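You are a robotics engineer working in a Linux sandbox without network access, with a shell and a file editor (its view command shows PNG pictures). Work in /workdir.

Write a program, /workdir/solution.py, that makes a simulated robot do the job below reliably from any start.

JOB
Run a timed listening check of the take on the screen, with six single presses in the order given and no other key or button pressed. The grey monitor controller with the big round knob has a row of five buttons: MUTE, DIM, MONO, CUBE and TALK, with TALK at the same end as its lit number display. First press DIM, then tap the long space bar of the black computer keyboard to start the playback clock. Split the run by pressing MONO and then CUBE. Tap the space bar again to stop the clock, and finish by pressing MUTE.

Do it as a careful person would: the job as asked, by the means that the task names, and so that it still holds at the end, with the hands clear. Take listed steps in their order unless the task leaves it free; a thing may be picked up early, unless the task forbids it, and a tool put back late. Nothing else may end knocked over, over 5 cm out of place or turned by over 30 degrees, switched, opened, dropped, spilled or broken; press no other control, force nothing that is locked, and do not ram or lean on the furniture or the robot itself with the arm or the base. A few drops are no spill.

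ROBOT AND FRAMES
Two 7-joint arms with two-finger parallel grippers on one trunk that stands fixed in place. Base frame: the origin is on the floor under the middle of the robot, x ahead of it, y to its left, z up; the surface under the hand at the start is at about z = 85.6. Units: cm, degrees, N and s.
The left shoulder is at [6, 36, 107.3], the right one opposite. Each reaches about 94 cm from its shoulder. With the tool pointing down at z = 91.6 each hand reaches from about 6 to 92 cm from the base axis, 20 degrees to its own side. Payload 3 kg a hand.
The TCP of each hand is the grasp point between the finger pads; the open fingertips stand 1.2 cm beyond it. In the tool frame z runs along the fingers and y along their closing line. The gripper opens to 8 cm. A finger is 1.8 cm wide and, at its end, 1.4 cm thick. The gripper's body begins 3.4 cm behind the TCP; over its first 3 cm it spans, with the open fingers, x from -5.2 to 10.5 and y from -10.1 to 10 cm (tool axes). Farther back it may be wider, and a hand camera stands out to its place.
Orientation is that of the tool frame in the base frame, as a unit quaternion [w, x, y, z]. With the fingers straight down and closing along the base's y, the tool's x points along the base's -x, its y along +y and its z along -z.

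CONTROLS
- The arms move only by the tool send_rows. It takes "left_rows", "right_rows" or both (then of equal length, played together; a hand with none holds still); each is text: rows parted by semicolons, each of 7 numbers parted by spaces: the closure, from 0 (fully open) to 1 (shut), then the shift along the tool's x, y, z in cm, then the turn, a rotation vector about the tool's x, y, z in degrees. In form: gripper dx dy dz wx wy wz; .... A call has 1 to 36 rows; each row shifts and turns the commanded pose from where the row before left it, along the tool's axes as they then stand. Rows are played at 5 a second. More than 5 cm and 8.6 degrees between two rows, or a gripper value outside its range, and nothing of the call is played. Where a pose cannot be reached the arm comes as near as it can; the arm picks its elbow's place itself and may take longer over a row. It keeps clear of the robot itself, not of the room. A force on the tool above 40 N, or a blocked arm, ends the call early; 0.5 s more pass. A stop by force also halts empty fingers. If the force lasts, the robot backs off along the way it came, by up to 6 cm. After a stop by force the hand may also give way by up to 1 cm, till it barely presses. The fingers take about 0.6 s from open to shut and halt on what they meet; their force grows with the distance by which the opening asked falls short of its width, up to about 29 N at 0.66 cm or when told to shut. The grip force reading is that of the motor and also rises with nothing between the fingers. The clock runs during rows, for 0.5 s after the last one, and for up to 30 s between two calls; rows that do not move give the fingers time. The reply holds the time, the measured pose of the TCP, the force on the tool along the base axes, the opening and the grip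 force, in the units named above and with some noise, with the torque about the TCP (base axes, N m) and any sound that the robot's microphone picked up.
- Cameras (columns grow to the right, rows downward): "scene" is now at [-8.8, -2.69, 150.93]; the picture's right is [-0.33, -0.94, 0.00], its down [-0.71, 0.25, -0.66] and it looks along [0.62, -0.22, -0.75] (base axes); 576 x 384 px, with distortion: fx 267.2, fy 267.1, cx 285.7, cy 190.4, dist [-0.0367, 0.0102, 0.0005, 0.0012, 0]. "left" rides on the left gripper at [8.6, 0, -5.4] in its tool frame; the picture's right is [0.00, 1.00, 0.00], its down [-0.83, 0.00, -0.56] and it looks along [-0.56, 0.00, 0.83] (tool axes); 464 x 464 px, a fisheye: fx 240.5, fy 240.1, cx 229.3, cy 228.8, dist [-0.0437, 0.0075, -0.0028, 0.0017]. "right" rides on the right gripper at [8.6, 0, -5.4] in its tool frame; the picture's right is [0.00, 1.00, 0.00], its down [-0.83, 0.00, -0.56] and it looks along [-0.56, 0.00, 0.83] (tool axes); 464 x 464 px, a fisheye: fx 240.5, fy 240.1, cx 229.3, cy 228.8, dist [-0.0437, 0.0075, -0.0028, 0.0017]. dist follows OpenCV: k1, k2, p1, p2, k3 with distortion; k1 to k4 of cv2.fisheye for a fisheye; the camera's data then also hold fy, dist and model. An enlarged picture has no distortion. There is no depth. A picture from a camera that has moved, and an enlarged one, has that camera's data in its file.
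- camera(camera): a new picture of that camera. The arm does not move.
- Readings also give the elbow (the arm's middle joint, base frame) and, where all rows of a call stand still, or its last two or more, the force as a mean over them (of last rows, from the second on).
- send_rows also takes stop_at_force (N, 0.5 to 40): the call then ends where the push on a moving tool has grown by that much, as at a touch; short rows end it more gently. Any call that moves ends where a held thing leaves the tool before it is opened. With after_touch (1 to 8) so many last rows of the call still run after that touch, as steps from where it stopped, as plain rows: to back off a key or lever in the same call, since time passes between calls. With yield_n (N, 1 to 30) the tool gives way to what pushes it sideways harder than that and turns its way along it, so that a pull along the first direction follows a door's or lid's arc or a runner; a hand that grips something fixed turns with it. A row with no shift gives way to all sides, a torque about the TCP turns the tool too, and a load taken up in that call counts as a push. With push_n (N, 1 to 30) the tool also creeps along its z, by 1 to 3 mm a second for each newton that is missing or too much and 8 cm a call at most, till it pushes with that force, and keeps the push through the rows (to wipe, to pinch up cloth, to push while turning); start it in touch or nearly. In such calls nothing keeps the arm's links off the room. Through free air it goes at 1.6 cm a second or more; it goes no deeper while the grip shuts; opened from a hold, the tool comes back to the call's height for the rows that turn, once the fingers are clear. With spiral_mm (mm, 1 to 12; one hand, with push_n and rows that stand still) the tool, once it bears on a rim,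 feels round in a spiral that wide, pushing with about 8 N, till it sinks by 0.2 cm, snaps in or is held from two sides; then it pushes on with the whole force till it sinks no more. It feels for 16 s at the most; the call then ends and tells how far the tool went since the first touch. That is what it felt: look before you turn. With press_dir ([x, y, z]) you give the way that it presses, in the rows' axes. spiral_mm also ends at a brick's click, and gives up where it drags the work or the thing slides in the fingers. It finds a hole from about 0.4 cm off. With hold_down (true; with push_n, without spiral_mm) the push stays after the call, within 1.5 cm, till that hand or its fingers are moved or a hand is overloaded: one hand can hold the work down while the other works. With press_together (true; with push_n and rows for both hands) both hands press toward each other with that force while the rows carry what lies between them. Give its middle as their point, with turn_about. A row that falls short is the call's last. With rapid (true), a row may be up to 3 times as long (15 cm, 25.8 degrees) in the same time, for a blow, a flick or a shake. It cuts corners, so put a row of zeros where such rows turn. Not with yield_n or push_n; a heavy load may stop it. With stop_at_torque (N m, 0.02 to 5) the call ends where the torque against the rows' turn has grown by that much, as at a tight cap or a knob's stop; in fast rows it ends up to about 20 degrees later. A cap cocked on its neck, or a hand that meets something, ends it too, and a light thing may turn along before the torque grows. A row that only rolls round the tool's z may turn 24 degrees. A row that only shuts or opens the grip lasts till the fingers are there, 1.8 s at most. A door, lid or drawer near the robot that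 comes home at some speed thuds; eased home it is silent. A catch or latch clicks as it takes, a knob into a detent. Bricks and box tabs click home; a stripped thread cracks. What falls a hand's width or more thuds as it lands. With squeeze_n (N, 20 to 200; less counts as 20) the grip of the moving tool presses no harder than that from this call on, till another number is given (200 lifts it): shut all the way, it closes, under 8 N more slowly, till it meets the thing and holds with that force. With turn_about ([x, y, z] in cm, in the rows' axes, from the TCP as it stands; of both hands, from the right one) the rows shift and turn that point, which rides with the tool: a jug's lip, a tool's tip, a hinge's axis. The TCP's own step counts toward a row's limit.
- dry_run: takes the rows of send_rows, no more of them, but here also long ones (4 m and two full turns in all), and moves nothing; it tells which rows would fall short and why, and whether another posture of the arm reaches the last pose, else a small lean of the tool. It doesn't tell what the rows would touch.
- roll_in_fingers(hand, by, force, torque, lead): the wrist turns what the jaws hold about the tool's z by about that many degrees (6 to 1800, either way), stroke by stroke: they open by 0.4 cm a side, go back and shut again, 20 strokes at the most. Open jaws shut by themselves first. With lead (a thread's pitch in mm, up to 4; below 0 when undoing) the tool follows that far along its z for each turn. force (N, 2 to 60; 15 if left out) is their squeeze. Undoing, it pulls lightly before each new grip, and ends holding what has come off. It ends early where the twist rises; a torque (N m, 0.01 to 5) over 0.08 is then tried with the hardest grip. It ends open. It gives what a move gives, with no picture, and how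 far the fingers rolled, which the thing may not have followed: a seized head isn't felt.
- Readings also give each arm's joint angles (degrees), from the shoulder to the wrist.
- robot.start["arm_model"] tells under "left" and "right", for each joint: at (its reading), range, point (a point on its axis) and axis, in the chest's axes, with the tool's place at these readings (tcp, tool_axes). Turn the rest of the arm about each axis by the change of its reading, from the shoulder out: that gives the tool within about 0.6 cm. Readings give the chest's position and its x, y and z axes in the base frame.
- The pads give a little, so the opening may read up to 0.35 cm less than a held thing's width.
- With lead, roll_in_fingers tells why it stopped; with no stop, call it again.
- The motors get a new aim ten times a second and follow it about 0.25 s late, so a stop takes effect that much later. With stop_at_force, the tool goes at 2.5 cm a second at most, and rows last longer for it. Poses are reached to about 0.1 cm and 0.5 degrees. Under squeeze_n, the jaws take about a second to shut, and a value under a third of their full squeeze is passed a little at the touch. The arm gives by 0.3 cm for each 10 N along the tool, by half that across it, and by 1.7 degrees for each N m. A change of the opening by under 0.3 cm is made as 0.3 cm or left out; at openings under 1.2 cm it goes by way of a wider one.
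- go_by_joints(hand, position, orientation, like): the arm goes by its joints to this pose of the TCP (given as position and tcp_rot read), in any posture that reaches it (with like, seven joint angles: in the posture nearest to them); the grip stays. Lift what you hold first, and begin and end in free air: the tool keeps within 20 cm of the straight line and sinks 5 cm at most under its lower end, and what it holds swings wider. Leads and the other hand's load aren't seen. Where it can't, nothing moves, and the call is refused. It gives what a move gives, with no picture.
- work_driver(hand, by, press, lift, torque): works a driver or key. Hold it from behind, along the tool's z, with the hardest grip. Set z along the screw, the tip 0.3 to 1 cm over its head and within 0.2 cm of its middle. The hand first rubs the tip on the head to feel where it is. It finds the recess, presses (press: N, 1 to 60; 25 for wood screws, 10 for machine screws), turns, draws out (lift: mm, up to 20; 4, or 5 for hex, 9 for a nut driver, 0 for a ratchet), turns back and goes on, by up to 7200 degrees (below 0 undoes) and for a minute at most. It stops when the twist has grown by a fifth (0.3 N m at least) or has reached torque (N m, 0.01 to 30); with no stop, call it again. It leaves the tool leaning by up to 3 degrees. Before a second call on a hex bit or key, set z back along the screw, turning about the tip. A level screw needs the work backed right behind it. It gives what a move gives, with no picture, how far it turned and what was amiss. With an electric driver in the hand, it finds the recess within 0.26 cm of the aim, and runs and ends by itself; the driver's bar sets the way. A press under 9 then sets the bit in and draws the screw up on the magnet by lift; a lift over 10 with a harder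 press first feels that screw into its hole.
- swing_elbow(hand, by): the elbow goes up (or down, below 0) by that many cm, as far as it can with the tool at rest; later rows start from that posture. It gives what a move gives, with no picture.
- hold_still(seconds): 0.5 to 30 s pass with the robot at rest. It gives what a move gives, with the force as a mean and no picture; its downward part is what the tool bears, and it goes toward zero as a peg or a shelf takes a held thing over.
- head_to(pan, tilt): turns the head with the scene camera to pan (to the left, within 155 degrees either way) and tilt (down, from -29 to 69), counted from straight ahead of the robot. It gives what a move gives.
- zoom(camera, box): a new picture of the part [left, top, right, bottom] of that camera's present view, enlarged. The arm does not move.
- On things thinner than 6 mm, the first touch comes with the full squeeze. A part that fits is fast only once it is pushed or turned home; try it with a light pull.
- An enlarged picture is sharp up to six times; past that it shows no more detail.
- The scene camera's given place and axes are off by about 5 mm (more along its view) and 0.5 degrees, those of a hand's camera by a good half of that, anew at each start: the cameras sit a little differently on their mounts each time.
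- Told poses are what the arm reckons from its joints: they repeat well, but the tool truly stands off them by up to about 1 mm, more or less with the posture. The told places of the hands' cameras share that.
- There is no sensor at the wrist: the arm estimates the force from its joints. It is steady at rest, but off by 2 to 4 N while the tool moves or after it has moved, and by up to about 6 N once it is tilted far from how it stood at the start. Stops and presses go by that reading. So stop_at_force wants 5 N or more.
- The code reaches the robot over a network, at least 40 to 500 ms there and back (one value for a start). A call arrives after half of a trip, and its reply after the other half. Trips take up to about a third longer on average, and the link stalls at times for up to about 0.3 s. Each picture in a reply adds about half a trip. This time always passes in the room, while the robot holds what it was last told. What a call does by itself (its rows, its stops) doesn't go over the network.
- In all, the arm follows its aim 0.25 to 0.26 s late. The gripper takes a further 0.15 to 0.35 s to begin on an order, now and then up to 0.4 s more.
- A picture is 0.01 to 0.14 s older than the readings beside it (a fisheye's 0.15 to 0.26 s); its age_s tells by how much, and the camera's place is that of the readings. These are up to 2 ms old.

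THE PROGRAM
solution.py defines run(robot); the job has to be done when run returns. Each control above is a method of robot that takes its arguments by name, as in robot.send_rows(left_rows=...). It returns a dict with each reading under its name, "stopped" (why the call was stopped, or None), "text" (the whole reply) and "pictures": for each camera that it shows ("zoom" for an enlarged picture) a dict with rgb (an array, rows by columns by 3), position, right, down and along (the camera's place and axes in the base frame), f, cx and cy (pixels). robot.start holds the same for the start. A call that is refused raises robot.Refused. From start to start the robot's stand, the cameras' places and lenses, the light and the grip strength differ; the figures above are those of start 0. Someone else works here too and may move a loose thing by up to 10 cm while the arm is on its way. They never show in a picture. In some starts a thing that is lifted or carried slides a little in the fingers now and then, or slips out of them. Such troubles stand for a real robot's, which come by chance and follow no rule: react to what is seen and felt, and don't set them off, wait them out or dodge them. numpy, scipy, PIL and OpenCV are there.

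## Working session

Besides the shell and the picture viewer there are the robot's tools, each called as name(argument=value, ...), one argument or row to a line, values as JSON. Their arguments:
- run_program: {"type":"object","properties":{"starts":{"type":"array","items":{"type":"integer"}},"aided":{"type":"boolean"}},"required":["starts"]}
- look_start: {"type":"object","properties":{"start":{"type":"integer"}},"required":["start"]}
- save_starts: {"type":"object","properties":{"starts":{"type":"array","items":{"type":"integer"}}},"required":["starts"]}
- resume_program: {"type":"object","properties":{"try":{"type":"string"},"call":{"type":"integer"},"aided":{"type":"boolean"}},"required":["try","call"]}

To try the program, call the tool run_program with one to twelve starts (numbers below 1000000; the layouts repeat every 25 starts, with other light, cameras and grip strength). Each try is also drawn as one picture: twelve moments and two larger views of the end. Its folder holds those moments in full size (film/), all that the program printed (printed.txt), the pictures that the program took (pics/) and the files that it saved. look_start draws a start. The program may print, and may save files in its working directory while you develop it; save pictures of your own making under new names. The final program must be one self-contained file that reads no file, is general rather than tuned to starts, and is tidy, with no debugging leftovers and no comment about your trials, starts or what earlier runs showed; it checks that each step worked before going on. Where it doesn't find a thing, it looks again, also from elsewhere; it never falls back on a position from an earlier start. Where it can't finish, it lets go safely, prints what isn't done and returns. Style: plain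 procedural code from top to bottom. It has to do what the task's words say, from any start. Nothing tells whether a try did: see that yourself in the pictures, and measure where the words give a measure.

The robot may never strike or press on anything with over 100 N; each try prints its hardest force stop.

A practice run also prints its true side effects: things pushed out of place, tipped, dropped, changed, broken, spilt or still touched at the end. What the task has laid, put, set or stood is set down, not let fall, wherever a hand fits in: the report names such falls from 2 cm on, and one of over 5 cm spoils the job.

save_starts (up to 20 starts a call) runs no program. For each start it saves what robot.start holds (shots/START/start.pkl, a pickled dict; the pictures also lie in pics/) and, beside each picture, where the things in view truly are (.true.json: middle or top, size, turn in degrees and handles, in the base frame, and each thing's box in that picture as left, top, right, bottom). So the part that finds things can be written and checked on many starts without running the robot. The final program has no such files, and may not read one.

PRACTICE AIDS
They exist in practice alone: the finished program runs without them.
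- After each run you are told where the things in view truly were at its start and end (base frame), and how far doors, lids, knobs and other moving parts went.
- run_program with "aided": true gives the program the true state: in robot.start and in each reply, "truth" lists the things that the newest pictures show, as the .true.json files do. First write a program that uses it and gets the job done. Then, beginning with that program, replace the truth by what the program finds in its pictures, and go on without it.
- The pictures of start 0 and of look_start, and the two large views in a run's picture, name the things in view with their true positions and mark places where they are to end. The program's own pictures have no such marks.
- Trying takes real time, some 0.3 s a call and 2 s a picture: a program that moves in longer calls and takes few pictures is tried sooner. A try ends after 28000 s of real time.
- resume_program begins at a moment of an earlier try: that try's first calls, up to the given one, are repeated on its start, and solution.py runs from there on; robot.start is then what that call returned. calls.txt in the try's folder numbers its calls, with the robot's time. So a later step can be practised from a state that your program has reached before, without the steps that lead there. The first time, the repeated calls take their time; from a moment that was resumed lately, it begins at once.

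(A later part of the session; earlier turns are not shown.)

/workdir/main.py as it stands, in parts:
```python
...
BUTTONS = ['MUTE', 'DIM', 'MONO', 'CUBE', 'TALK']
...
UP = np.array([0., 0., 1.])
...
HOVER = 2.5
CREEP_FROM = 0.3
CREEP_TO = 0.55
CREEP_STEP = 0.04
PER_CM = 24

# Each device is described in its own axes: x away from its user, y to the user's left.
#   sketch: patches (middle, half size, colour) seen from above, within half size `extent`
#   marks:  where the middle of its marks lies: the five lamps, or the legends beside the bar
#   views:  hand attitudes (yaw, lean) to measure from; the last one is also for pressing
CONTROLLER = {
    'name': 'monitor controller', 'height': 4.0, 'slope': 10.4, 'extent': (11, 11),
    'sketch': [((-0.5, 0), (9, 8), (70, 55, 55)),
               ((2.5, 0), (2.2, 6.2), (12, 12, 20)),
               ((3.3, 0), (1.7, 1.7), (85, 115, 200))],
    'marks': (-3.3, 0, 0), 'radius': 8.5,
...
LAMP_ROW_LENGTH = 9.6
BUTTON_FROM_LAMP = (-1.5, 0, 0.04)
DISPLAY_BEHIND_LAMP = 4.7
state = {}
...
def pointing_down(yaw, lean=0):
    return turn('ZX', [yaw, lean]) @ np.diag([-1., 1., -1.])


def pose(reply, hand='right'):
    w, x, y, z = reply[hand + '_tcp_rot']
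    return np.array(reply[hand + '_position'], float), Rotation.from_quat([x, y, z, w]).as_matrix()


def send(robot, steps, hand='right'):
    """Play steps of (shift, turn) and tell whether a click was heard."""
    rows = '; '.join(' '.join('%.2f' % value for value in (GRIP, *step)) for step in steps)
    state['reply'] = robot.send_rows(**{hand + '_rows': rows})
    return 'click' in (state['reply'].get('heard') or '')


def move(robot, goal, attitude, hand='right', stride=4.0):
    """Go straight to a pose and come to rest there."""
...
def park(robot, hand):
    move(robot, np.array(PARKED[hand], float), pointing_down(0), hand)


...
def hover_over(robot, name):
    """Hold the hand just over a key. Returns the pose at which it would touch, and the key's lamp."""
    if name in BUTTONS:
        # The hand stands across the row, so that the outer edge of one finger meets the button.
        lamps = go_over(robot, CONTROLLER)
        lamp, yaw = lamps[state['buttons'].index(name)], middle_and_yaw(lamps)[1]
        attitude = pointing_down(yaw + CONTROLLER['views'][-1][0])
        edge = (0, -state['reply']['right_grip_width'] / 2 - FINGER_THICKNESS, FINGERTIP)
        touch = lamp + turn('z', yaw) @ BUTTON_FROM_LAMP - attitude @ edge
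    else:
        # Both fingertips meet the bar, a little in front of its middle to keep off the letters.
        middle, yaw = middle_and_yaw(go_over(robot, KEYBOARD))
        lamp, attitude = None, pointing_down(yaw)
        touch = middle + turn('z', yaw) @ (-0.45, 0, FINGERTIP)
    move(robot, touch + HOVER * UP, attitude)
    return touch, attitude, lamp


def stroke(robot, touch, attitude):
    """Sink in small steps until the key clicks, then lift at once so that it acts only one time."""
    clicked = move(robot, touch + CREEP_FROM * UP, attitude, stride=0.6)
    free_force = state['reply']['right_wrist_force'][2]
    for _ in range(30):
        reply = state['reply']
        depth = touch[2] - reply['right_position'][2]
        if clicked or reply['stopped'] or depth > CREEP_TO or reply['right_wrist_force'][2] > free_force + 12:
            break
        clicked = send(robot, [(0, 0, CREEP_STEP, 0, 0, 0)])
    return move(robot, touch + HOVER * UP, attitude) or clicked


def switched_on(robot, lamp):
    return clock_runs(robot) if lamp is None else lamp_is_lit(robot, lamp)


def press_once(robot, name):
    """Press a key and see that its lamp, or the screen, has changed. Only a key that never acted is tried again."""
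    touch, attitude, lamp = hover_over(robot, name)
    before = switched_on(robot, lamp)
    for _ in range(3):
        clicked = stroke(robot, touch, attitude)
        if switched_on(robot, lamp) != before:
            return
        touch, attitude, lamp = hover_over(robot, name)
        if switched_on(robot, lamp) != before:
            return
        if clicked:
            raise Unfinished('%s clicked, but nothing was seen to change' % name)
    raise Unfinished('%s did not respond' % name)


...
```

```bash
cd /workdir && cat exp.py var.py; cat lib.py | head -90; for r in runs/005* runs/006_start0 runs/007* runs/008* runs/009_start1 runs/010_start1 runs/011* runs/012* runs/013* runs/014*; do echo "== $r"; cat $r/printed.txt; done
```

```text
def playing(robot):
    im = robot.zoom(camera='scene', box=[220, 100, 420, 230])['pictures']['zoom']['rgb']
    return int((im[60:100, 400:520].min(2) > 170).sum() < 300)

def run(robot):
    rng = np.random.default_rng(int(robot.start['left_position'][0] * 100))
    r = robot.start
    T = {t['name']: t for t in r['truth']}
    r = robot.head_to(pan=-10, tilt=10)
    n = np.array([0, 0, -1.])
    top = np.array(T['Space key']['handles'][0])
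    g = 0.65; R = down(0)
    r = move(robot, r, 'right', top + [-0.4, 0, 6], R, g)
    zoom_at(robot, r, top, 5)
    r = move(robot, r, 'right', top + [-0.4, 0, 1.4], R, g)
    D = lambda d: [g, 0, 0, d, 0, 0, 0]
    now = lambda r: [t['now'] for t in r['truth'] if t['name'] == 'Space key']
    out = []
    for d in [0.05] * 12 + [-0.05] * 2:
        r = robot.send_rows(right_rows=txt([D(d)]))
        out.append((now(r), r.get('heard'), r['right_wrist_force'][2]))
    print(out)
    for i in range(8):
        r = robot.hold_still(seconds=0.5)
        print(r['time_s'], r.get('heard'), playing(robot), end=' | ')
    out = []
    for back in [0.1, 0.2, 0.24, 0.28, 0.3, 0.32, 0.34] * 2:
        r = robot.send_rows(right_rows=txt([D(-back)])); d = now(r)
        r = robot.send_rows(right_rows=txt([D(back)]))
        out.append((d, r.get('heard')))
    print(sorted(out, key=lambda o: o[0]))
    r = move(robot, r, 'right', top + [-0.4, 0, 6], R, g)
    for name, g, a, b, shift, steps, N in VARIANTS:
        R = down(0) @ Rot.from_euler('xy', [a, b], degrees=True).as_matrix()
        r = move(robot, r, 'right', top + [0, 0, 8], R, g)
        r = robot.hold_still(seconds=0.5)
        w = r['right_grip_width']
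        C = np.array([[x, y, 1.2] for x in (-.9, .9) for y in (-w / 2, -w / 2 - 1.4, w / 2, w / 2 + 1.4)])
        d = C @ (R.T @ n)
        tip = C[d > d.max() - 0.01].mean(0)
        goal = top - R @ tip + [*shift, 0]
        r = move(robot, r, 'right', goal - 2 * n, R, g)
        v = playing(robot)
        odd = stops = lost = total = 0
        per = 33 // len(steps)
        for i in range(N):
            ok = True
            for c in range(2):
                p, _ = pose(r, 'right')
                way = [p, goal + n * (steps[-1] - 0.6)]
                for k in range(per):
                    o = rng.uniform(-1, 1, 3) * [0.1, 0.15, 0.03]
                    way += [goal + o + n * s for s in steps]
                way += [goal - 2 * n] * 2
                q = np.round(np.array(way) @ R, 2)
                r = robot.send_rows(right_rows=txt([[g, *s, 0, 0, 0] for s in np.diff(q, axis=0)]))
                if r['stopped']:
                    stops += 1; ok = False
                    r = move(robot, r, 'right', goal - 2 * n, R, g)
                elif (r.get('heard') or '').count('click') != per:
                    lost += 1
                    if lost == 1: print(r.get('heard'))
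            v2 = playing(robot)
            odd += ok and v2 != v
            total += 2 * per * ok
            v = v2
        print(name, 'odd', odd, 'stops', stops, 'presses', total, 'batches', N, 'clickcount off', lost)
S1 = [-0.2, 0.0, 0.2, 0.4, 0.4, -0.3]
VARIANTS = [
 ('flat two', 0.65, 0, 0, (-0.4, 0), S1, 30),
 ('outer edge', 0.65, -8, 0, (-0.4, 0), S1, 30),
 ('outer corner', 0.65, -8, 8, (0, 0), S1, 30),
]
import numpy as np, cv2, pickle
from scipy.spatial.transform import Rotation as Rot

def pose(r, hand):
    q = r[hand + '_tcp_rot']
    return np.array(r[hand + '_position'], float), Rot.from_quat([q[1], q[2], q[3], q[0]]).as_matrix()

def down(yaw, tilt=0):
    return Rot.from_euler('z', yaw, degrees=True).as_matrix() @ Rot.from_euler('y', tilt, degrees=True).as_matrix() @ np.diag([-1., 1, -1])

def rows_to(p, R, p2, R2, grip, step=4.0, turn=8.0):
    rv = Rot.from_matrix(R.T @ R2).as_rotvec()
    n = max(1, int(np.ceil(np.linalg.norm(p2 - p) / step)), int(np.ceil(np.degrees(np.linalg.norm(rv)) / turn)))
    out = []
    for i in range(n):
        Ri = R @ Rot.from_rotvec(rv * i / n).as_matrix()
        out.append([grip, *(Ri.T @ (p2 - p) / n), *np.degrees(rv / n)])
    return out

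def txt(rows):
    return '; '.join(' '.join('%.4f' % v for v in r) for r in rows)

def move(robot, r, hand, p2, R2, grip, **kw):
    p, R = pose(r, hand)
    return robot.send_rows(**{hand + '_rows': txt(rows_to(p, R, np.array(p2, float), R2, grip))}, **kw)

def project(cam, pts):
    d = (np.atleast_2d(pts) - cam['position']) @ np.array([cam['right'], cam['down'], cam['along']]).T
    xy = d[:, :2] / np.maximum(d[:, 2:], 1e-3)
    r = np.maximum(np.linalg.norm(xy, axis=1, keepdims=True), 1e-9)
    k = cam.get('dist')
    if cam.get('model') == 'fisheye':
        t = np.arctan(r)
        xy = xy / r * t * (1 + k[0] * t**2 + k[1] * t**4 + k[2] * t**6 + k[3] * t**8)
    elif k is not None:
        xy = xy * (1 + k[0] * r**2 + k[1] * r**4)
    return xy * [cam['f'], cam.get('fy', cam['f'])] + [cam['cx'], cam['cy']]

def hand_cam(robot, r):
    c = robot.start['pictures']['right']
    p0, R0 = pose(robot.start, 'right')
    p, R = pose(r, 'right')
    M = R @ R0.T
    return dict(c, position=p + M @ (c['position'] - p0), right=M @ c['right'], down=M @ c['down'], along=M @ c['along'])

def zoom_at(robot, r, point, radius, tag=None):
    c = hand_cam(robot, r)
    u = project(c, point)[0]
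    h = radius * c['f'] / np.linalg.norm(point - c['position'])
    box = np.clip(np.round([u[0] - h, u[1] - h, u[0] + h, u[1] + h]), 0, 463)
    z = robot.zoom(camera='right', box=[int(b) for b in box])['pictures']['zoom']
    LOG.append(dict(tag=tag, pic=z, pose=pose(r, 'right'), box=box))
    return z
LOG = []

def halo(rgb):
    im = rgb.astype(np.float32)
    g = cv2.GaussianBlur(im[..., 1], (0, 0), 3)
    c = g[110:354, 110:354]
    y, x = np.unravel_index(cv2.GaussianBlur(c, (0, 0), 8).argmax(), c.shape)
    n, lab = cv2.connectedComponents((g > (np.median(c) * 0.6 + c.max() * 0.4)).astype(np.uint8))
    d = cv2.distanceTransform((lab != lab[y + 110, x + 110]).astype(np.uint8), cv2.DIST_L2, 3)
    return im[..., 0][(d > 3) & (d < 9)].mean() / im[..., 0][(d > 25) & (d < 35)].mean()

def halo(rgb):
    im = cv2.GaussianBlur(rgb.astype(np.float32), (0, 0), 1.5)
    g = im[..., 1]
    k = np.zeros((91, 91), np.float32); cv2.circle(k, (45, 45), 45, 1, -1); cv2.circle(k, (45, 45), 36, 0, -1)
    ring = cv2.dilate(g, k.astype(np.uint8))
    s = (cv2.GaussianBlur(g, (0, 0), 7) - ring)[110:354, 110:354]
    y, x = np.array(np.unravel_index(s.argmax(), s.shape)) + 110
    p = im[y - 60:y + 61, x - 60:x + 61]
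    n, lab = cv2.connectedComponents((p[..., 1] > (np.median(p[..., 1]) * 0.6 + g[y, x] * 0.4)).astype(np.uint8))
    d = cv2.distanceTransform((lab != lab[60, 60]).astype(np.uint8), cv2.DIST_L2, 3)
    return np.median(p[..., 0][(d > 3) & (d < 8)]) / np.median(p[..., 0][(d > 18) & (d < 26)])
== runs/005_start0
[[-2.18396739e-16  9.83571471e-01  1.80519145e-01]
 [ 1.00000000e+00  2.22044605e-16  0.00000000e+00]
 [-4.00833023e-17  1.80519145e-01 -9.83571471e-01]]
mono button
  t 7.1 [34.43, 3.91, 90.74] [1.1, 0.2, -0.7] w 2.36 stop None None -0.0 [36.7, 3.9, 89.4] []
  t 8.4 [34.47, 3.88, 90.59] [0.2, -0.9, 0.7] w 2.36 stop None None -0.0 [36.7, 3.9, 89.4] []
  t 9.6 [34.45, 3.88, 90.48] [1.7, 0.8, 0.4] w 2.36 stop None None -0.0 [36.7, 3.9, 89.4] []
  t 10.8 [34.47, 3.87, 90.41] [1.4, 0.8, 0.4] w 2.36 stop None None -0.0 [36.7, 3.9, 89.4] []
  t 12.0 [34.55, 3.87, 90.36] [1.1, -0.1, 1.0] w 2.32 stop None click 0.07 [36.7, 3.9, 89.3] []
  t 13.2 [34.55, 3.84, 90.26] [1.9, 0.1, 1.6] w 2.36 stop None None 0.16 [36.7, 3.9, 89.2] []
  t 14.4 [34.56, 3.84, 90.21] [1.6, 0.2, 2.5] w 2.36 stop None None 0.2 [36.7, 3.9, 89.2] []
  t 15.6 [34.54, 3.86, 90.22] [1.1, 1.0, 5.1] w 2.36 stop None None 0.2 [36.7, 3.9, 89.2] []
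  t 16.8 [34.54, 3.86, 90.21] [0.7, 1.7, 7.6] w 2.36 stop None None 0.2 [36.7, 3.9, 89.2] []
  t 18.0 [34.56, 3.86, 90.21] [-2.3, 3.6, 10.5] w 2.32 stop None None 0.2 [36.7, 3.9, 89.2] []
  t 19.2 [34.56, 3.86, 90.2] [-3.3, 4.4, 13.0] w 2.32 stop None None 0.2 [36.7, 3.9, 89.2] []
  t 20.6 [34.54, 3.86, 90.2] [-0.4, 3.0, 10.2] w 2.36 stop None None 0.2 [36.7, 3.9, 89.2] []
  t 21.8 [34.54, 3.86, 90.21] [0.5, 2.3, 7.6] w 2.36 stop None None 0.2 [36.7, 3.9, 89.2] []
  t 23.0 [34.54, 3.86, 90.22] [1.0, 1.5, 5.1] w 2.36 stop None None 0.2 [36.7, 3.9, 89.2] []
  t 24.2 [34.54, 3.86, 90.23] [1.6, 0.7, 2.8] w 2.36 stop None None 0.2 [36.7, 3.9, 89.2] []
  t 25.4 [34.54, 3.87, 90.28] [1.5, 0.5, 1.6] w 2.36 stop None None 0.15 [36.7, 3.9, 89.2] []
  t 26.6 [34.51, 3.87, 90.37] [0.0, 1.3, 1.6] w 2.36 stop None None 0.06 [36.7, 3.9, 89.3] []
  t 27.8 [34.51, 3.86, 90.43] [0.5, 1.5, 1.5] w 2.36 stop None None 0.0 [36.7, 3.9, 89.4] []
  t 29.0 [34.49, 3.88, 90.53] [0.7, 0.5, -0.1] w 2.36 stop None None -0.0 [36.7, 3.9, 89.4] []
  t 30.2 [34.48, 3.88, 90.61] [1.5, 0.9, -0.5] w 2.36 stop None None -0.0 [36.7, 3.9, 89.4] []
  t 31.4 [34.5, 3.87, 90.73] [2.2, 0.5, -1.6] w 2.36 stop None None -0.0 [36.7, 3.9, 89.4] []
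== runs/006_start0
  t 12.8 [42.51, 3.84, 103.72] [-0.6, 0.3, -0.2] w 2.76 stop None None []
  t 15.2 [40.62, 7.4, 99.54] [0.5, 0.4, 1.1] w 2.76 stop None None []
  t 18.4 [35.07, 5.92, 99.62] [0.0, 0.5, 0.3] w 2.76 stop None None []
  t 20.7 [38.72, 7.92, 97.55] [-0.7, 0.7, 1.1] w 2.76 stop None None []
dim button
  t 21.8 [33.77, 6.25, 93.37] [-0.4, 0.0, -0.2] w 2.76 stop None None []
  t 26.0 [33.77, 6.22, 93.33] [-0.1, 1.2, 1.3] w 2.76 stop None click []
Space key
  t 32.1 [54.11, -24.0, 91.81] [0.0, 1.5, 0.9] w 2.76 stop None None []
  t 35.6 [54.08, -23.98, 90.29] [0.3, 0.4, -0.5] w 2.76 stop None click, click, click, click ['a touch in row 10; it went on from row 11']
mono button
  t 41.5 [33.84, 3.96, 93.31] [-0.3, 1.7, 0.0] w 2.76 stop None None []
  t 45.1 [34.12, 3.89, 91.83] [1.0, 1.5, 0.1] w 2.76 stop None click ['a touch in row 10; it went on from row 11']
cube button
  t 47.0 [33.86, 1.56, 93.37] [0.1, 1.0, -0.4] w 2.76 stop None None []
  t 50.7 [34.12, 1.47, 91.79] [0.0, 0.9, 0.3] w 2.76 stop None click ['a touch in row 10; it went on from row 11']
Space key
  t 56.8 [54.02, -24.0, 91.82] [0.0, 1.8, -0.2] w 2.76 stop None None []
  t 60.3 [54.0, -23.99, 90.22] [0.5, 0.8, -0.4] w 2.76 stop None click, click, click, click ['a touch in row 10; it went on from row 11']
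mute button
  t 66.3 [33.82, 8.72, 93.41] [-1.1, 0.8, 1.2] w 2.76 stop None None []
  t 70.0 [34.24, 8.64, 91.84] [0.3, 0.8, -1.1] w 2.76 stop None click ['a touch in row 10; it went on from row 11']
== runs/007_start1
A ['250t', '237', '254', '237t', '254', '239', '254', '232t', '253t', '238', '254t', '252t SAME']
B ['254 SAME', '232', '240 SAME', '228', '254', '224', '254', '253 SAME', '254 SAME', '252 SAME', '250 SAME', '250 SAME']
C ['254 SAME', '234', '254', '230', '254', '241', '249 SAME', '254 SAME', '254 SAME', '245 SAME', '218', '253']
D ['233', '254', '241', '253', '244 SAME', '254 SAME', '251 SAME', '254 SAME', '244', '254 SAME', '242', '254']
== runs/008_start1
0.04 [-0.0] None 90.57 1.01
0.04 [-0.0] None 90.47 1.0
0.04 [-0.0] None 90.48 1.0
0.04 [-0.0] None 90.39 0.94
0.04 [-0.0] None 90.39 0.94
0.04 [-0.0] None 90.39 0.94
0.04 [0.05] None 90.32 0.95
0.04 [0.11] click 90.27 1.38
0.04 [0.1] None 90.27 1.37
0.04 [0.17] None 90.24 1.37
0.04 [0.2] None 90.2 1.37
-0.04 [0.2] None 90.2 1.38
-0.04 [0.14] None 90.26 1.39
-0.04 [0.14] None 90.26 1.36
-0.04 [0.1] None 90.32 1.39
-0.04 [0.06] None 90.37 1.37
-0.04 [0.02] None 90.38 1.4
-0.04 [-0.0] None 90.4 1.39
-0.04 [-0.0] None 90.41 1.39
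-0.04 [-0.0] None 90.52 1.39
0.04 [-0.0] None 90.42 1.38
0.04 [-0.0] None 90.42 1.39
0.04 [-0.0] None 90.42 1.37
0.04 [0.05] None 90.37 1.39
0.04 [0.05] None 90.34 1.37
0.04 [0.1] click 90.29 0.94
0.04 [0.14] None 90.23 0.95
0.04 [0.14] None 90.24 0.95
0.04 [0.18] None 90.2 0.94
double 1.1
1 click None 1.07
2 click, click None 1.08
4 click, click None 1.09
== runs/009_start1
A 1.35t7;, 1.04, 1.35t7;, 1.01t7;, 1.35t7;, 1.03t7;, 1.36t7;, 1.05t7;, 1.38t7;, 1.03, 1.35, 1.01t7;, 1.34, 1.07, 1.32, 1.02t7;, 1.35, 1.03, 1.33, 1.04, 1.33, 1.04, 1.33, 1.05, 1.04 SAME, 1.33t7;, 1.04, 1.35t7;, 1.03t7;, 1.35
E 1.01, 1.05 SAME, 1.38, 1.04, 1.36, 1.03, 1.36, 1.03, 1.35, 1.02, 1.36, 1.03, 1.34, 1.03, 1.35, 1.05, 1.34, 1.03, 1.35, 1.03, 1.35, 1.05, 1.38, 1.04, 1.34, 1.03, 1.35, 1.0, 1.34, 1.04
G 1.38t8;, 1.02t7;, 1.37t9;, 1.04t9;, 1.36t8;, 1.04t9;, 1.37t8;, 1.03t8;, 1.36t8;, 1.02t10, 1.36t9;, 1.05t8;, 1.33t8;, 1.01t8;, 1.35t9;, 1.03t9;, 1.36t8;, 1.36t8; SAME, 1.04t8;, 1.37t10, 1.36t10 SAME, 1.01t9;, 1.34t9;, 1.02t9;, 1.36t8;, 1.03t9;, 1.33t9;, 1.03t9;, 1.03t9; SAME, 1.33t8;
== runs/010_start1
2 [ 0.11 -0.28  0.03] 0.88 1.09 1.38 click None None None [-3.3, -2.8, 7.7] [0.2]
4 [-0.02 -0.21 -0.03] 0.98 1.12 1.37 click None None None [-2.8, -2.1, 5.8] [0.2]
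6 [ 0.23 -0.17 -0.02] 0.9 1.1 1.38 click None None None [-3.8, -2.7, 4.6] [0.2]
8 [-0.02  0.11  0.04] 0.99 0.95 0.99 click None None None [-3.7, -3.0, 7.4] [0.2]
10 [-0.23 -0.13 -0.02] 1.36 1.17 1.36 click None None None [-2.5, -3.4, 7.0] [0.2]
16 [ 0.2  -0.04 -0.04] 0.93 1.13 1.37 click None None None [-3.7, -2.7, 4.7] [0.2]
24 [ 0.07 -0.22 -0.02] 0.88 1.11 1.36 click None None None [-4.2, -2.9, 7.4] [0.2]
28 [ 0.22 -0.14  0.02] 1.06 1.11 1.37 click None None None [-3.8, -2.7, 7.2] [0.2]
30 [-0.06  0.18 -0.  ] 0.99 0.95 0.86 click None None None [-0.1, -2.2, 5.9] [0.2]
31 [-0.04 -0.29 -0.  ] 0.86 1.1 1.38 click None None None [-0.7, -3.7, 7.5] [0.2]
32 [-0.29 -0.1   0.01] 1.38 1.07 1.36 click None None None [-1.3, -3.8, 7.1] [0.2]
36 [-0.19 -0.17 -0.01] 1.0 1.13 1.37 click None None None [-2.1, -4.0, 7.4] [0.2]
38 [ 0.05  0.25 -0.03] 0.98 0.96 0.99 click None None None [-3.9, -4.9, 6.7] [0.2]
41 [-0.16 -0.2   0.03] 0.98 1.13 1.37 click None None None [-2.7, -3.1, 7.2] [0.2]
42 [-0.1   0.19  0.01] 1.37 1.39 1.38 click None None None [-1.2, -2.8, 7.1] [0.2]
45 [ 0.11 -0.09  0.04] 1.13 1.11 1.35 click None None None [-2.5, -2.3, 7.1] [0.2]
46 [-0.07 -0.12 -0.  ] 1.35 1.13 1.36 click None None None [-2.2, -2.8, 7.1] [0.2]
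52 [0.21 0.   0.02] 0.91 0.94 0.99 click None None None [-2.8, -3.1, 7.1] [0.2]
53 [-0.2  -0.06 -0.01] 0.99 1.12 1.31 click None None None [-1.5, -1.3, 6.8] [0.2]
57 [ 0.27 -0.08  0.04] 1.05 1.11 1.36 click None None None [-4.5, -3.3, 7.6] [0.2]
59 [ 0.04 -0.03 -0.01] 0.98 1.05 1.19 click None None None [-5.1, -2.9, 5.7] [0.2]
60 [-0.   -0.14 -0.  ] 1.19 1.12 1.38 click None None None [-4.1, -3.5, 5.7] [0.2]
62 [0.2  0.02 0.02] 0.93 0.96 0.98 click None None None [-3.0, -2.8, 6.6] [0.2]
67 [-0.25 -0.28  0.01] 0.99 1.06 0.99 click None None None [-4.3, -1.7, 6.0] [0.2]
== runs/011_start1
flat 1cm/s tip [ 0.   -2.08  1.2 ] fail 45 / 60 [(0, 1.2, 1.34), (7, 1.35, 1.33), (14, 1.35, 1.33), (15, 1.33, 1.34)] [(14, None, False), (15, None, False), (18, None, False), (19, None, False), (21, None, False), (22, None, False)]
flat .5cm/s tip [ 0.   -2.08  1.2 ] fail 3 / 60 [(1, 1.35, 1.35), (27, 1.01, 1.01), (34, 1.03, 1.01)] [(34, 'click', True)]
flat .2cm/s tip [ 0.   -2.08  1.2 ] fail 46 / 60 [(4, 1.36, 1.34), (15, 1.34, 1.32), (16, 1.32, 1.34), (17, 1.34, 1.32)] [(15, None, False), (16, None, False), (17, None, False), (18, None, False), (19, None, False), (20, None, False)]
outer edge tip [ 0.   -2.78  1.2 ] fail 7 / 60 [(2, 1.31, 1.33), (42, 1.01, 1.05), (51, 1.02, 1.02), (53, 1.34, 1.34)] [(42, None, False), (51, None, False), (53, None, False), (57, None, False), (58, None, False), (59, None, False)]
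inner edge tip [ 0.   -1.98  1.2 ] fail 48 / 60 [(11, 1.35, 1.34), (12, 1.34, 1.36), (13, 1.36, 1.36), (15, 1.02, 1.0)] [(11, None, False), (12, None, False), (13, None, False), (15, None, False), (16, None, False), (17, None, False)]
side edge tip [-0.9  -2.08  1.2 ] fail 28 / 60 [(2, 1.01, 1.02), (4, 1.4, 1.38), (5, 1.38, 1.38), (13, 0.98, 1.02)] []
outer corner tip [-0.9  -2.78  1.2 ] fail 18 / 60 [(1, 1.12, 1.26), (11, 1.17, 1.3), (13, 1.15, 1.27), (14, 1.27, 1.25)] []
inner corner tip [-0.9  -1.98  1.2 ] fail 8 / 60 [(1, 1.36, 1.39), (4, 1.38, 1.37), (5, 1.37, 1.37), (7, 1.05, 1.04)] []
== runs/012_start1
7 [(0.1, 'click', False, 2.1, False), (0.2, None, False, 3.6, False), (0.2, None, False, 8.9, False)] None
70 [(0.15, 'click', False, 0.8, False), (0.2, None, False, 2.8, False), (0.2, None, False, 7.6, False)] None
75 [(0.12, 'click', False, 1.9, False), (0.2, None, False, 3.7, False), (0.2, None, False, 9.0, False)] None
109 [(0.15, 'click', False, 3.1, False), (0.2, None, False, 5.5, False), (0.2, None, False, 10.3, False)] None
[0.1  0.13 0.14 0.15 0.18]
== runs/013_start1
40 0.05 click False toggled True
45 0.09 click False toggled False
57 0.09 click False toggled True
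78 0.04 click False toggled True
87 0.03 click False toggled True
103 0.03 click False toggled True
107 0.06 click False toggled True
135 0.06 click False toggled True
[0.01 0.02 0.03 0.05 0.07]
[(0.02, 0.16, 'click'), (0.02, 0.18, 'click'), (0.03, 0.17, None), (0.05, 0.18, None), (0.06, 0.18, None), (0.06, 0.13, None), (0.07, 0.13, None), (0.07, 0.19, None), (0.08, 0.16, None), (0.08, 0.15, None), (0.09, 0.13, None), (0.09, 0.13, None), (0.1, 0.14, None), (0.1, 0.14, None), (0.11, 0.15, None), (0.11, 0.15, None), (0.11, 0.14, None), (0.11, 0.15, None), (0.11, 0.14, None), (0.12, 0.15, None), (0.12, 0.15, None), (0.13, 0.16, None), (0.14, 0.14, None), (0.14, 0.14, None)]
== runs/014_start1
flat 1 odd 5 stops 0 presses 150 batches 15 clickcount off 0
flat 2.5 odd 4 stops 2 presses 130 batches 15 clickcount off 0
flat 4 odd 1 stops 9 presses 70 batches 15 clickcount off 0
flat plastic odd 2 stops 0 presses 150 batches 15 clickcount off 0
click, click
flat pad odd 5 stops 0 presses 150 batches 15 clickcount off 19
outer edge 10 odd 4 stops 0 presses 150 batches 15 clickcount off 0
outer edge 4 odd 2 stops 0 presses 150 batches 15 clickcount off 0
click, click, click, click
face on edge 10 odd 4 stops 0 presses 150 batches 15 clickcount off 3
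outer corner odd 3 stops 0 presses 150 batches 15 clickcount off 0
click, click, click, click
outer corner -20 odd 1 stops 0 presses 150 batches 15 clickcount off 1
== runs/014_start2
flat 1 odd 11 stops 0 presses 150 batches 15 clickcount off 0
flat 2.5 odd 5 stops 1 presses 140 batches 15 clickcount off 0
flat 4 odd 3 stops 6 presses 90 batches 15 clickcount off 0
flat plastic odd 3 stops 0 presses 150 batches 15 clickcount off 0
click, click, click, click
flat pad odd 7 stops 3 presses 120 batches 15 clickcount off 16
outer edge 10 odd 1 stops 0 presses 150 batches 15 clickcount off 0
outer edge 4 odd 2 stops 0 presses 150 batches 15 clickcount off 0
click, click, click, click
face on edge 10 odd 7 stops 0 presses 150 batches 15 clickcount off 4
outer corner odd 0 stops 0 presses 150 batches 15 clickcount off 0
outer corner -20 odd 2 stops 0 presses 150 batches 15 clickcount off 0
```

```bash
cd /workdir && cat > dev_step.py <<'EOF'

def run(robot):
    state.clear()
    state.update(reply=robot.start, mount_error=np.zeros(6))
    park(robot, 'left')
    for where, yaw in [((35, 6, 96), 90), ((53, -19, 94), 0)]:
        for label, step, dither in [('plain .04', .04, (0,0,0,0,0,0)), ('plain .02', .02, (0,0,0,0,0,0)),
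                                    ('roll .3', .03, (0,0,0,0,0,.3)), ('roll 1', .03, (0,0,0,0,0,1)), ('x .12', .03, (.12,0,0,0,0,0)),
                                    ('y .12', .03, (0,.12,0,0,0,0))]:
            move(robot, np.array(where) + 2 * UP, pointing_down(yaw))
            move(robot, np.array(where, float), pointing_down(yaw), stride=0.6)
            P = [pose(state['reply'])[0]]
            for i in range(24):
                send(robot, [np.array((0, 0, step, 0, 0, 0)) + (-1) ** i * np.array(dither)])
                P.append(pose(state['reply'])[0])
            P = np.array(P)
            print(yaw, label, ' '.join('%d' % round(-100 * d) for d in np.diff(P[:, 2])), '| xy span', np.ptp(P[:, :2], axis=0).round(2))
EOF
cat main.py dev_step.py > solution.py && python -c "import solution"
```

```text
(no output)
```

run_program(
  starts=[5],
  aided=true,
)

```text
start 5: the program ran to its end; ended at 306 s after 313 calls; force stops 0; side effects: none; picture: runs/022_start5/film.png
truly, at the start (base frame, cm): dim button middle [36.7, 11.3, 89.4], slid to -0.0 (shut 0.0, open 0.2); Space key middle [53.7, -19.0, 87.3], slid to -0.0 (shut 0.0, open 0.3); mono button middle [36.7, 8.9, 89.4], slid to -0.0 (shut 0.0, open 0.2); cube button middle [36.7, 6.5, 89.4], slid to -0.0 (shut 0.0, open 0.2); mute button middle [36.7, 13.7, 89.4], slid to -0.0 (shut 0.0, open 0.2); upper equaliser low knob middle [74.5, -22.7, 109.4], turned to 0.0 degrees (shut -135.0, open 135.0); upper equaliser mid knob middle [74.5, -26.7, 109.4], turned to 0.0 degrees (shut -135.0, open 135.0); upper equaliser gain knob middle [74.5, -18.7, 109.5], turned to -68.0 degrees (shut -135.0, open 135.0); lower equaliser low knob middle [74.5, -22.7, 105.1],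 turned to 68.0 degrees (shut -135.0, open 135.0); lower equaliser mid knob middle [74.5, -26.7, 105.1], turned to 0.0 degrees (shut -135.0, open 135.0); lower equaliser gain knob middle [74.5, -18.7, 105.1], turned to 0.0 degrees (shut -135.0, open 135.0); upper equaliser high knob middle [74.5, -30.7, 109.4], turned to 0.0 degrees (shut -135.0, open 135.0); lower equaliser high knob middle [74.5, -30.7, 105.2], turned to -68.0 degrees (shut -135.0, open 135.0); upper equaliser phase button middle [75.2, -15.2, 108.8], slid to -0.0 (shut 0.0, open 0.2); compressor link button middle [75.2, -23.8, 100.6], slid to -0.0 (shut 0.0, open 0.2); left compressor output knob middle [74.5, -19.8, 100.6], turned to 40.0 degrees (shut -135.0, open 135.0)
truly, at the end (base frame, cm): dim button middle [36.7, 11.3, 89.4], slid to -0.0 (shut 0.0, open 0.2); Space key middle [53.7, -19.0, 87.3], slid to -0.0 (shut 0.0, open 0.3); mono button middle [36.7, 8.9, 89.4], slid to -0.0 (shut 0.0, open 0.2); cube button middle [36.7, 6.5, 89.4], slid to -0.0 (shut 0.0, open 0.2); mute button middle [36.7, 13.7, 89.4], slid to -0.0 (shut 0.0, open 0.2); B key middle [55.6, -18.7, 87.3], slid to -0.0 (shut 0.0, open 0.3); N key middle [55.6, -20.6, 87.3], slid to -0.0 (shut 0.0, open 0.3); V key middle [55.5, -16.8, 87.3], slid to -0.0 (shut 0.0, open 0.3); M key middle [55.7, -22.5, 87.3], slid to -0.0 (shut 0.0, open 0.3); H key middle [57.5, -19.6, 87.3], slid to -0.0 (shut 0.0, open 0.3); G key middle [57.4, -17.7, 87.3], slid to -0.0 (shut 0.0, open 0.3); C key middle [55.5, -15.0, 87.3], slid to -0.0 (shut 0.0, open 0.3); J key middle [57.5, -21.5, 87.3], slid to -0.0 (shut 0.0, open 0.3); F key middle [57.4, -15.9, 87.3], slid to -0.0 (shut 0.0, open 0.3); comma key middle [55.7,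 -24.4, 87.3], slid to -0.0 (shut 0.0, open 0.3); Y key middle [59.3, -19.1, 87.3], slid to -0.0 (shut 0.0, open 0.3)
truly, parts that move: dim button slides from 0 (shut) to 2 (open) mm: -0 at the start, -0 to -0 on the way, -0 at the end; Space key slides from 0 (shut) to 3 (open) mm: -0 at the start, -0 to -0 on the way, -0 at the end; mono button slides from 0 (shut) to 2 (open) mm: -0 at the start, -0 to -0 on the way, -0 at the end; cube button slides from 0 (shut) to 2 (open) mm: -0 at the start, -0 to -0 on the way, -0 at the end; mute button slides from 0 (shut) to 2 (open) mm: -0 at the start, -0 to -0 on the way, -0 at the end; upper equaliser low knob turns from -135 (shut) to 135 (open) degrees: 0 at the start, 0 to 0 on the way, 0 at the end; upper equaliser mid knob turns from -135 (shut) to 135 (open) degrees: 0 at the start, 0 to 0 on the way, 0 at the end; upper equaliser gain knob turns from -135 (shut) to 135 (open) degrees: -68 at the start, -68 to -68 on the way, -68 at the end
90 plain .04 -1 11 -2 13 -1 0 9 -1 9 -1 0 15 -1 10 -1 0 9 -1 13 -1 0 10 -1 12 | xy span [0.03 0.04]
90 plain .02 -1 0 12 -1 0 0 13 -1 0 0 0 10 -1 0 0 0 10 -1 0 0 0 12 -1 0 | xy span [0.02 0.02]
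90 roll .3 -1 10 -1 0 0 11 -1 0 10 -1 0 14 -1 0 0 9 -2 1 10 -1 0 12 -1 0 | xy span [0.03 0.04]
90 roll 1 0 9 -2 0 11 -1 0 0 13 -1 0 9 -1 1 11 -6 5 11 -1 1 0 10 0 0 | xy span [0.02 0.07]
90 x .12 0 -1 13 0 -3 12 -2 2 9 1 -1 10 -2 3 -2 12 -2 -1 12 -1 1 7 1 1 | xy span [0.05 0.14]
90 y .12 -1 0 8 2 -2 13 -4 1 2 11 0 -2 9 3 -3 13 -5 4 1 9 -1 -1 11 1 | xy span [0.17 0.05]
0 plain .04 -1 11 -2 1 13 -2 11 -2 1 11 -1 11 0 0 8 -1 12 0 0 13 -1 8 0 0 | xy span [0.04 0.04]
0 plain .02 -2 13 -2 1 0 0 9 -2 1 0 0 14 -1 0 0 0 10 -1 0 0 0 10 -1 0 | xy span [0.03 0.02]
0 roll .3 0 0 10 -2 0 0 14 -2 0 12 -1 1 0 10 -2 1 11 0 0 9 0 0 0 11 | xy span [0.05 0.03]
0 roll 1 -2 11 -1 0 9 -1 0 12 -1 0 1 10 -1 0 11 -1 1 0 9 0 1 0 12 0 | xy span [0.02 0.1 ]
0 x .12 -1 14 -3 5 6 1 -3 12 -3 4 4 3 4 4 -4 13 -2 3 -5 12 0 1 11 -1 | xy span [0.14 0.08]
0 y .12 -2 -1 10 1 -1 12 -2 2 6 -2 14 -4 3 -1 7 3 -2 11 -2 4 1 8 0 2 | xy span [0.06 0.16]
```

```bash
cd /workdir && cat runs/015_start0/printed.txt; cat > dev_step.py <<'EOF'

def run(robot):
    state.clear()
    state.update(reply=robot.start, mount_error=np.zeros(6))
    park(robot, 'left')
    edge = np.array([0, -2.78, 1.2])
    T = lambda z, a: (0, 0, z, a, 0, 0)
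    for where, yaw in [((35, 6, 96), 90), ((40, 12, 96), 90), ((53, -19, 94), 0)]:
        for label, cyc in [('tilt .3', [T(0, -.3)]), ('tilt .7', [T(0, -.7)]),
                           ('saw .7', [T(0, -.7), T(0, -.7), T(.1, 1.4)]), ('saw .9', [T(0, -.9), T(0, -.9), T(.1, 1.8)])]:
            move(robot, np.array(where) + 2 * UP, pointing_down(yaw))
            move(robot, np.array(where, float), pointing_down(yaw), stride=0.6)
            tip = lambda: pose(state['reply'])[0] + pose(state['reply'])[1] @ edge
            P = [tip()]
            for i in range(15 if len(cyc) == 1 else 30):
                send(robot, [cyc[i % len(cyc)]])
                P.append(tip())
            P = np.array(P)
            print(yaw, label, ' '.join('%d' % round(-100 * d) for d in np.diff(P[:, 2])), '| xy span', np.ptp(P[:, :2], axis=0).round(2))
EOF
cat main.py dev_step.py > solution.py && python -c "import solution"
```

```text
[([-0.0], None, 1.4), ([-0.0], None, 1.3), ([0.02], None, 1.3), ([0.01], None, 1.3), ([0.1], None, 0.9), ([0.09], None, 0.9), ([0.18], 'click', 0.2), ([0.18], None, 0.2), ([0.26], None, 0.3), ([0.3], None, 2.2), ([0.3], None, 1.8), ([0.3], None, 3.0), ([0.3], None, 2.9), ([0.29], None, 1.1)]
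16.7 None 1 | 18.0 None 1 | 19.2 None 1 | 20.5 None 1 | 21.8 None 1 | 23.0 None 1 | 24.3 None 1 | 25.6 None 1 | [([0.0], 'click'), ([0.01], 'click'), ([0.04], None), ([0.05], None), ([0.05], 'click'), ([0.05], 'click'), ([0.07], None), ([0.07], None), ([0.08], None), ([0.09], None), ([0.11], None), ([0.16], None), ([0.26], None), ([0.29], None)]
flat two odd 2 stops 1 presses 290 batches 30 clickcount off 0
outer edge odd 17 stops 0 presses 300 batches 30 clickcount off 0
outer corner odd 11 stops 0 presses 300 batches 30 clickcount off 0
```

run_program(
  starts=[5],
  aided=true,
)

```text
start 5: the program ran to its end; ended at 291 s after 295 calls; force stops 0; side effects: none; picture: runs/023_start5/film.png
truly, at the start (base frame, cm): dim button middle [36.7, 11.3, 89.4], slid to -0.0 (shut 0.0, open 0.2); Space key middle [53.7, -19.0, 87.3], slid to -0.0 (shut 0.0, open 0.3); mono button middle [36.7, 8.9, 89.4], slid to -0.0 (shut 0.0, open 0.2); cube button middle [36.7, 6.5, 89.4], slid to -0.0 (shut 0.0, open 0.2); mute button middle [36.7, 13.7, 89.4], slid to -0.0 (shut 0.0, open 0.2); upper equaliser low knob middle [74.5, -22.7, 109.4], turned to 0.0 degrees (shut -135.0, open 135.0); upper equaliser mid knob middle [74.5, -26.7, 109.4], turned to 0.0 degrees (shut -135.0, open 135.0); upper equaliser gain knob middle [74.5, -18.7, 109.5], turned to -68.0 degrees (shut -135.0, open 135.0); lower equaliser low knob middle [74.5, -22.7, 105.1], turned to 68.0 degrees (shut -135.0, open 135.0); lower equaliser mid knob middle [74.5, -26.7, 105.1], turned to 0.0 degrees (shut -135.0, open 135.0); lower equaliser gain knob middle [74.5, -18.7, 105.1], turned to 0.0 degrees (shut -135.0, open 135.0); upper equaliser high knob middle [74.5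, -30.7, 109.4], turned to 0.0 degrees (shut -135.0, open 135.0); lower equaliser high knob middle [74.5, -30.7, 105.2], turned to -68.0 degrees (shut -135.0, open 135.0); upper equaliser phase button middle [75.2, -15.2, 108.8], slid to -0.0 (shut 0.0, open 0.2); compressor link button middle [75.2, -23.8, 100.6], slid to -0.0 (shut 0.0, open 0.2); left compressor output knob middle [74.5, -19.8, 100.6], turned to 40.0 degrees (shut -135.0, open 135.0)
truly, at the end (base frame, cm): dim button middle [36.7, 11.3, 89.4], slid to -0.0 (shut 0.0, open 0.2); Space key middle [53.7, -19.0, 87.3], slid to -0.0 (shut 0.0, open 0.3); mono button middle [36.7, 8.9, 89.4], slid to -0.0 (shut 0.0, open 0.2); cube button middle [36.7, 6.5, 89.4], slid to -0.0 (shut 0.0, open 0.2); mute button middle [36.7, 13.7, 89.4], slid to -0.0 (shut 0.0, open 0.2); B key middle [55.6, -18.7, 87.3], slid to -0.0 (shut 0.0, open 0.3); N key middle [55.6, -20.6, 87.3], slid to -0.0 (shut 0.0, open 0.3); V key middle [55.5, -16.8, 87.3], slid to -0.0 (shut 0.0, open 0.3); M key middle [55.7, -22.5, 87.3], slid to -0.0 (shut 0.0, open 0.3); H key middle [57.5, -19.6, 87.3], slid to -0.0 (shut 0.0, open 0.3); G key middle [57.4, -17.7, 87.3], slid to -0.0 (shut 0.0, open 0.3); C key middle [55.5, -15.0, 87.3], slid to -0.0 (shut 0.0, open 0.3); J key middle [57.5, -21.5, 87.3], slid to -0.0 (shut 0.0, open 0.3); F key middle [57.4, -15.9, 87.3], slid to -0.0 (shut 0.0, open 0.3); comma key middle [55.7, -24.4, 87.3], slid to -0.0 (shut 0.0, open 0.3); Y key middle [59.3, -19.1, 87.3], slid to -0.0 (shut 0.0, open 0.3)
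truly, parts that move: dim button slides from 0 (shut) to 2 (open) mm: -0 at the start, -0 to -0 on the way, -0 at the end; Space key slides from 0 (shut) to 3 (open) mm: -0 at the start, -0 to -0 on the way, -0 at the end; mono button slides from 0 (shut) to 2 (open) mm: -0 at the start, -0 to -0 on the way, -0 at the end; cube button slides from 0 (shut) to 2 (open) mm: -0 at the start, -0 to -0 on the way, -0 at the end; mute button slides from 0 (shut) to 2 (open) mm: -0 at the start, -0 to -0 on the way, -0 at the end; upper equaliser low knob turns from -135 (shut) to 135 (open) degrees: 0 at the start, 0 to 0 on the way, 0 at the end; upper equaliser mid knob turns from -135 (shut) to 135 (open) degrees: 0 at the start, 0 to 0 on the way, 0 at the end; upper equaliser gain knob turns from -135 (shut) to 135 (open) degrees: -68 at the start, -68 to -68 on the way, -68 at the end
90 tilt .3 -1 4 0 2 3 -2 1 1 2 2 1 1 1 2 2 | xy span [0.11 0.02]
90 tilt .7 2 4 5 6 1 3 3 3 3 3 2 5 4 2 2 | xy span [0.28 0.04]
90 saw .7 3 3 5 4 3 1 5 3 2 5 3 3 4 3 4 4 2 6 1 3 4 2 2 7 0 3 8 1 3 4 | xy span [0.04 0.08]
90 saw .9 5 8 -3 5 11 -4 3 6 0 3 8 -5 5 7 3 3 6 -6 3 4 7 3 4 3 2 6 3 0 6 3 | xy span [0.1  0.06]
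90 tilt .3 2 0 2 0 1 0 3 1 2 1 1 1 3 -1 3 | xy span [0.12 0.04]
90 tilt .7 3 1 2 3 2 8 1 2 4 6 2 1 0 7 5 | xy span [0.32 0.1 ]
90 saw .7 5 2 3 3 10 -2 2 4 6 2 2 7 1 2 4 3 2 4 3 3 5 2 2 6 3 2 -2 5 5 4 | xy span [0.16 0.07]
90 saw .9 6 5 0 8 2 -6 9 4 2 6 4 3 3 4 1 2 6 4 1 6 1 1 6 5 0 7 0 -1 7 3 | xy span [0.17 0.1 ]
0 tilt .3 -2 4 -1 3 2 0 2 0 3 1 0 2 0 2 2 | xy span [0.04 0.2 ]
0 tilt .7 2 4 4 2 6 2 5 2 4 2 5 3 4 4 2 | xy span [0.03 0.24]
0 saw .7 2 5 5 2 3 0 7 1 11 0 2 5 0 3 6 0 3 8 0 3 4 1 2 8 2 2 5 2 2 7 | xy span [0.07 0.14]
0 saw .9 2 5 0 2 5 3 0 4 8 0 3 7 1 3 3 1 4 5 2 5 3 5 4 1 2 4 3 4 3 2 | xy span [0.08 0.12]
```

```bash
cd /workdir && python - <<'EOF'
import json,glob
for f in glob.glob('shots/5/pics/*.true.json')+glob.glob('shots/3/pics/*.true.json'):
    d=json.load(open(f))
    d=d if isinstance(d,list) else d.get('things',d)
    for t in d:
        if t['name'] in('main volume knob','dim button','monitor controller'): print(f,t)
EOF
cp main.py main_v1.py && python - <<'EOF'
s=open('/workdir/main.py').read()
def rep(a,b):
    global s
    assert s.count(a)==1,a
    s=s.replace(a,b)
rep("""CREEP_FROM = 0.3
CREEP_TO = 0.55
CREEP_STEP = 0.04
PER_CM = 24
""","""CREEP_FROM = 0.3
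PER_CM = 24

# The arm shifts by whole millimetres, too coarse for the buttons' short travel. So they are
# pressed by rocking the hand, which lowers the edge of one finger in finer steps.
BAR_STEPS = [(0, 0, 0.08, 0, 0, 0)] * 10
BUTTON_STEPS = [(0, 0, 0, -0.5, 0, 0)] * 28
ROCKED_BACK = 4
""")
rep("BUTTON_FROM_LAMP = (-1.5, 0, 0.04)","BUTTON_FROM_LAMP = (-1.35, 0, 0.04)")
rep("attitude = pointing_down(yaw + CONTROLLER['views'][-1][0])","attitude = pointing_down(yaw + CONTROLLER['views'][-1][0], -ROCKED_BACK)")
rep("""def stroke(robot, touch, attitude):""","""def stroke(robot, touch, attitude, steps):""")
rep("""    for _ in range(30):
        reply = state['reply']
        depth = touch[2] - reply['right_position'][2]
        if clicked or reply['stopped'] or depth > CREEP_TO or reply['right_wrist_force'][2] > free_force + 12:
            break
        clicked = send(robot, [(0, 0, CREEP_STEP, 0, 0, 0)])
""","""    for step in steps:
        if clicked or state['reply']['stopped'] or state['reply']['right_wrist_force'][2] > free_force + 12:
            break
        clicked = send(robot, [step])
""")
rep("clicked = stroke(robot, touch, attitude)","clicked = stroke(robot, touch, attitude, BUTTON_STEPS if name in BUTTONS else BAR_STEPS)")
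open('/workdir/main.py','w').write(s)
EOF
cat > dev_rep.py <<'EOF'

def run(robot):
    state.clear()
    state.update(reply=robot.start, mount_error=np.zeros(6))
    park(robot, 'left')
    rng = np.random.default_rng(int(robot.start['left_position'][0] * 100))
    for name, n in PLAN:
        key = name.lower() + ' button' if name in BUTTONS else 'Space key'
        now = lambda: [t['now'] for t in state['reply']['truth'] if t['name'] == key][0]
        touch, attitude, lamp = hover_over(robot, name)
        steps = BUTTON_STEPS if name in BUTTONS else BAR_STEPS
        was = switched_on(robot, lamp)
        skip = 0; traces = []; last = []; counts = []; odd = []; kicks = []
        for i in range(n):
            t = touch + rng.uniform(-1, 1, 3) * [.1, .15, .02]
            move(robot, t + CREEP_FROM * UP, attitude, stride=0.6 if i == 0 else 1.2)
            tr = []; clicked = False
            if skip: clicked = send(robot, [np.array(steps[0]) * skip]); tr.append(now())
            k = skip
            for step in steps[skip:]:
                if clicked: break
                clicked = send(robot, [step]); tr.append(now()); k += 1
            if i == 0: skip = max(k - 9, 0)
            late = move(robot, t + HOVER * UP, attitude)
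            tr = [round(100 * v) for v in tr]
            while len(tr) > 2 and tr[1] == 0: tr.pop(0)
            traces.append((tr, clicked, late)); counts.append(k); last.append(tr[-1])
            if tr[-1] < 7 or late or not clicked: kicks.append(traces[-1])
            if len(traces) == 5:
                on = switched_on(robot, lamp)
                if on == was: odd.append(traces)
                was = on; traces = []
        print(name, n, 'steps', min(counts), max(counts), 'depth at click', np.bincount(np.clip(last, 0, 30)).tolist(), 'early', kicks, 'ODD', odd)
    send(robot, [(0, 0, -3, 0, 0, 0)] * 5)
PLAN = [('DIM', 50), ('MONO', 50), ('CUBE', 50), ('MUTE', 50)]
EOF
cat main.py dev_rep.py > solution.py && python -c "import solution"
```

```text
shots/5/pics/000_scene.true.json {'name': 'dim button', 'centre': [36.7, 11.3, 89.4], 'handles': [[36.6, 11.3, 89.6]], 'moves': 'slides', 'axis': [0.18, 0.0, -0.98], 'now': -0.0, 'shut_open': [0.0, 0.2]}
shots/5/pics/000_right.true.json {'name': 'dim button', 'centre': [36.7, 11.3, 89.4], 'handles': [[36.6, 11.3, 89.6]], 'moves': 'slides', 'axis': [0.18, 0.0, -0.98], 'now': -0.0, 'shut_open': [0.0, 0.2]}
shots/5/pics/000_left.true.json {'name': 'dim button', 'centre': [36.7, 11.3, 89.4], 'handles': [[36.6, 11.3, 89.6]], 'moves': 'slides', 'axis': [0.18, 0.0, -0.98], 'now': -0.0, 'shut_open': [0.0, 0.2], 'box': [109, 54, 129, 68]}
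shots/3/pics/000_scene.true.json {'name': 'dim button', 'centre': [36.7, 6.3, 89.4], 'handles': [[36.6, 6.3, 89.6]], 'moves': 'slides', 'axis': [0.18, 0.0, -0.98], 'now': -0.0, 'shut_open': [0.0, 0.2], 'box': [247, 257, 254, 262]}
shots/3/pics/000_right.true.json {'name': 'dim button', 'centre': [36.7, 6.3, 89.4], 'handles': [[36.6, 6.3, 89.6]], 'moves': 'slides', 'axis': [0.18, 0.0, -0.98], 'now': -0.0, 'shut_open': [0.0, 0.2], 'box': [438, 118, 450, 132]}
shots/3/pics/000_left.true.json {'name': 'dim button', 'centre': [36.7, 6.3, 89.4], 'handles': [[36.6, 6.3, 89.6]], 'moves': 'slides', 'axis': [0.18, 0.0, -0.98], 'now': -0.0, 'shut_open': [0.0, 0.2]}
```

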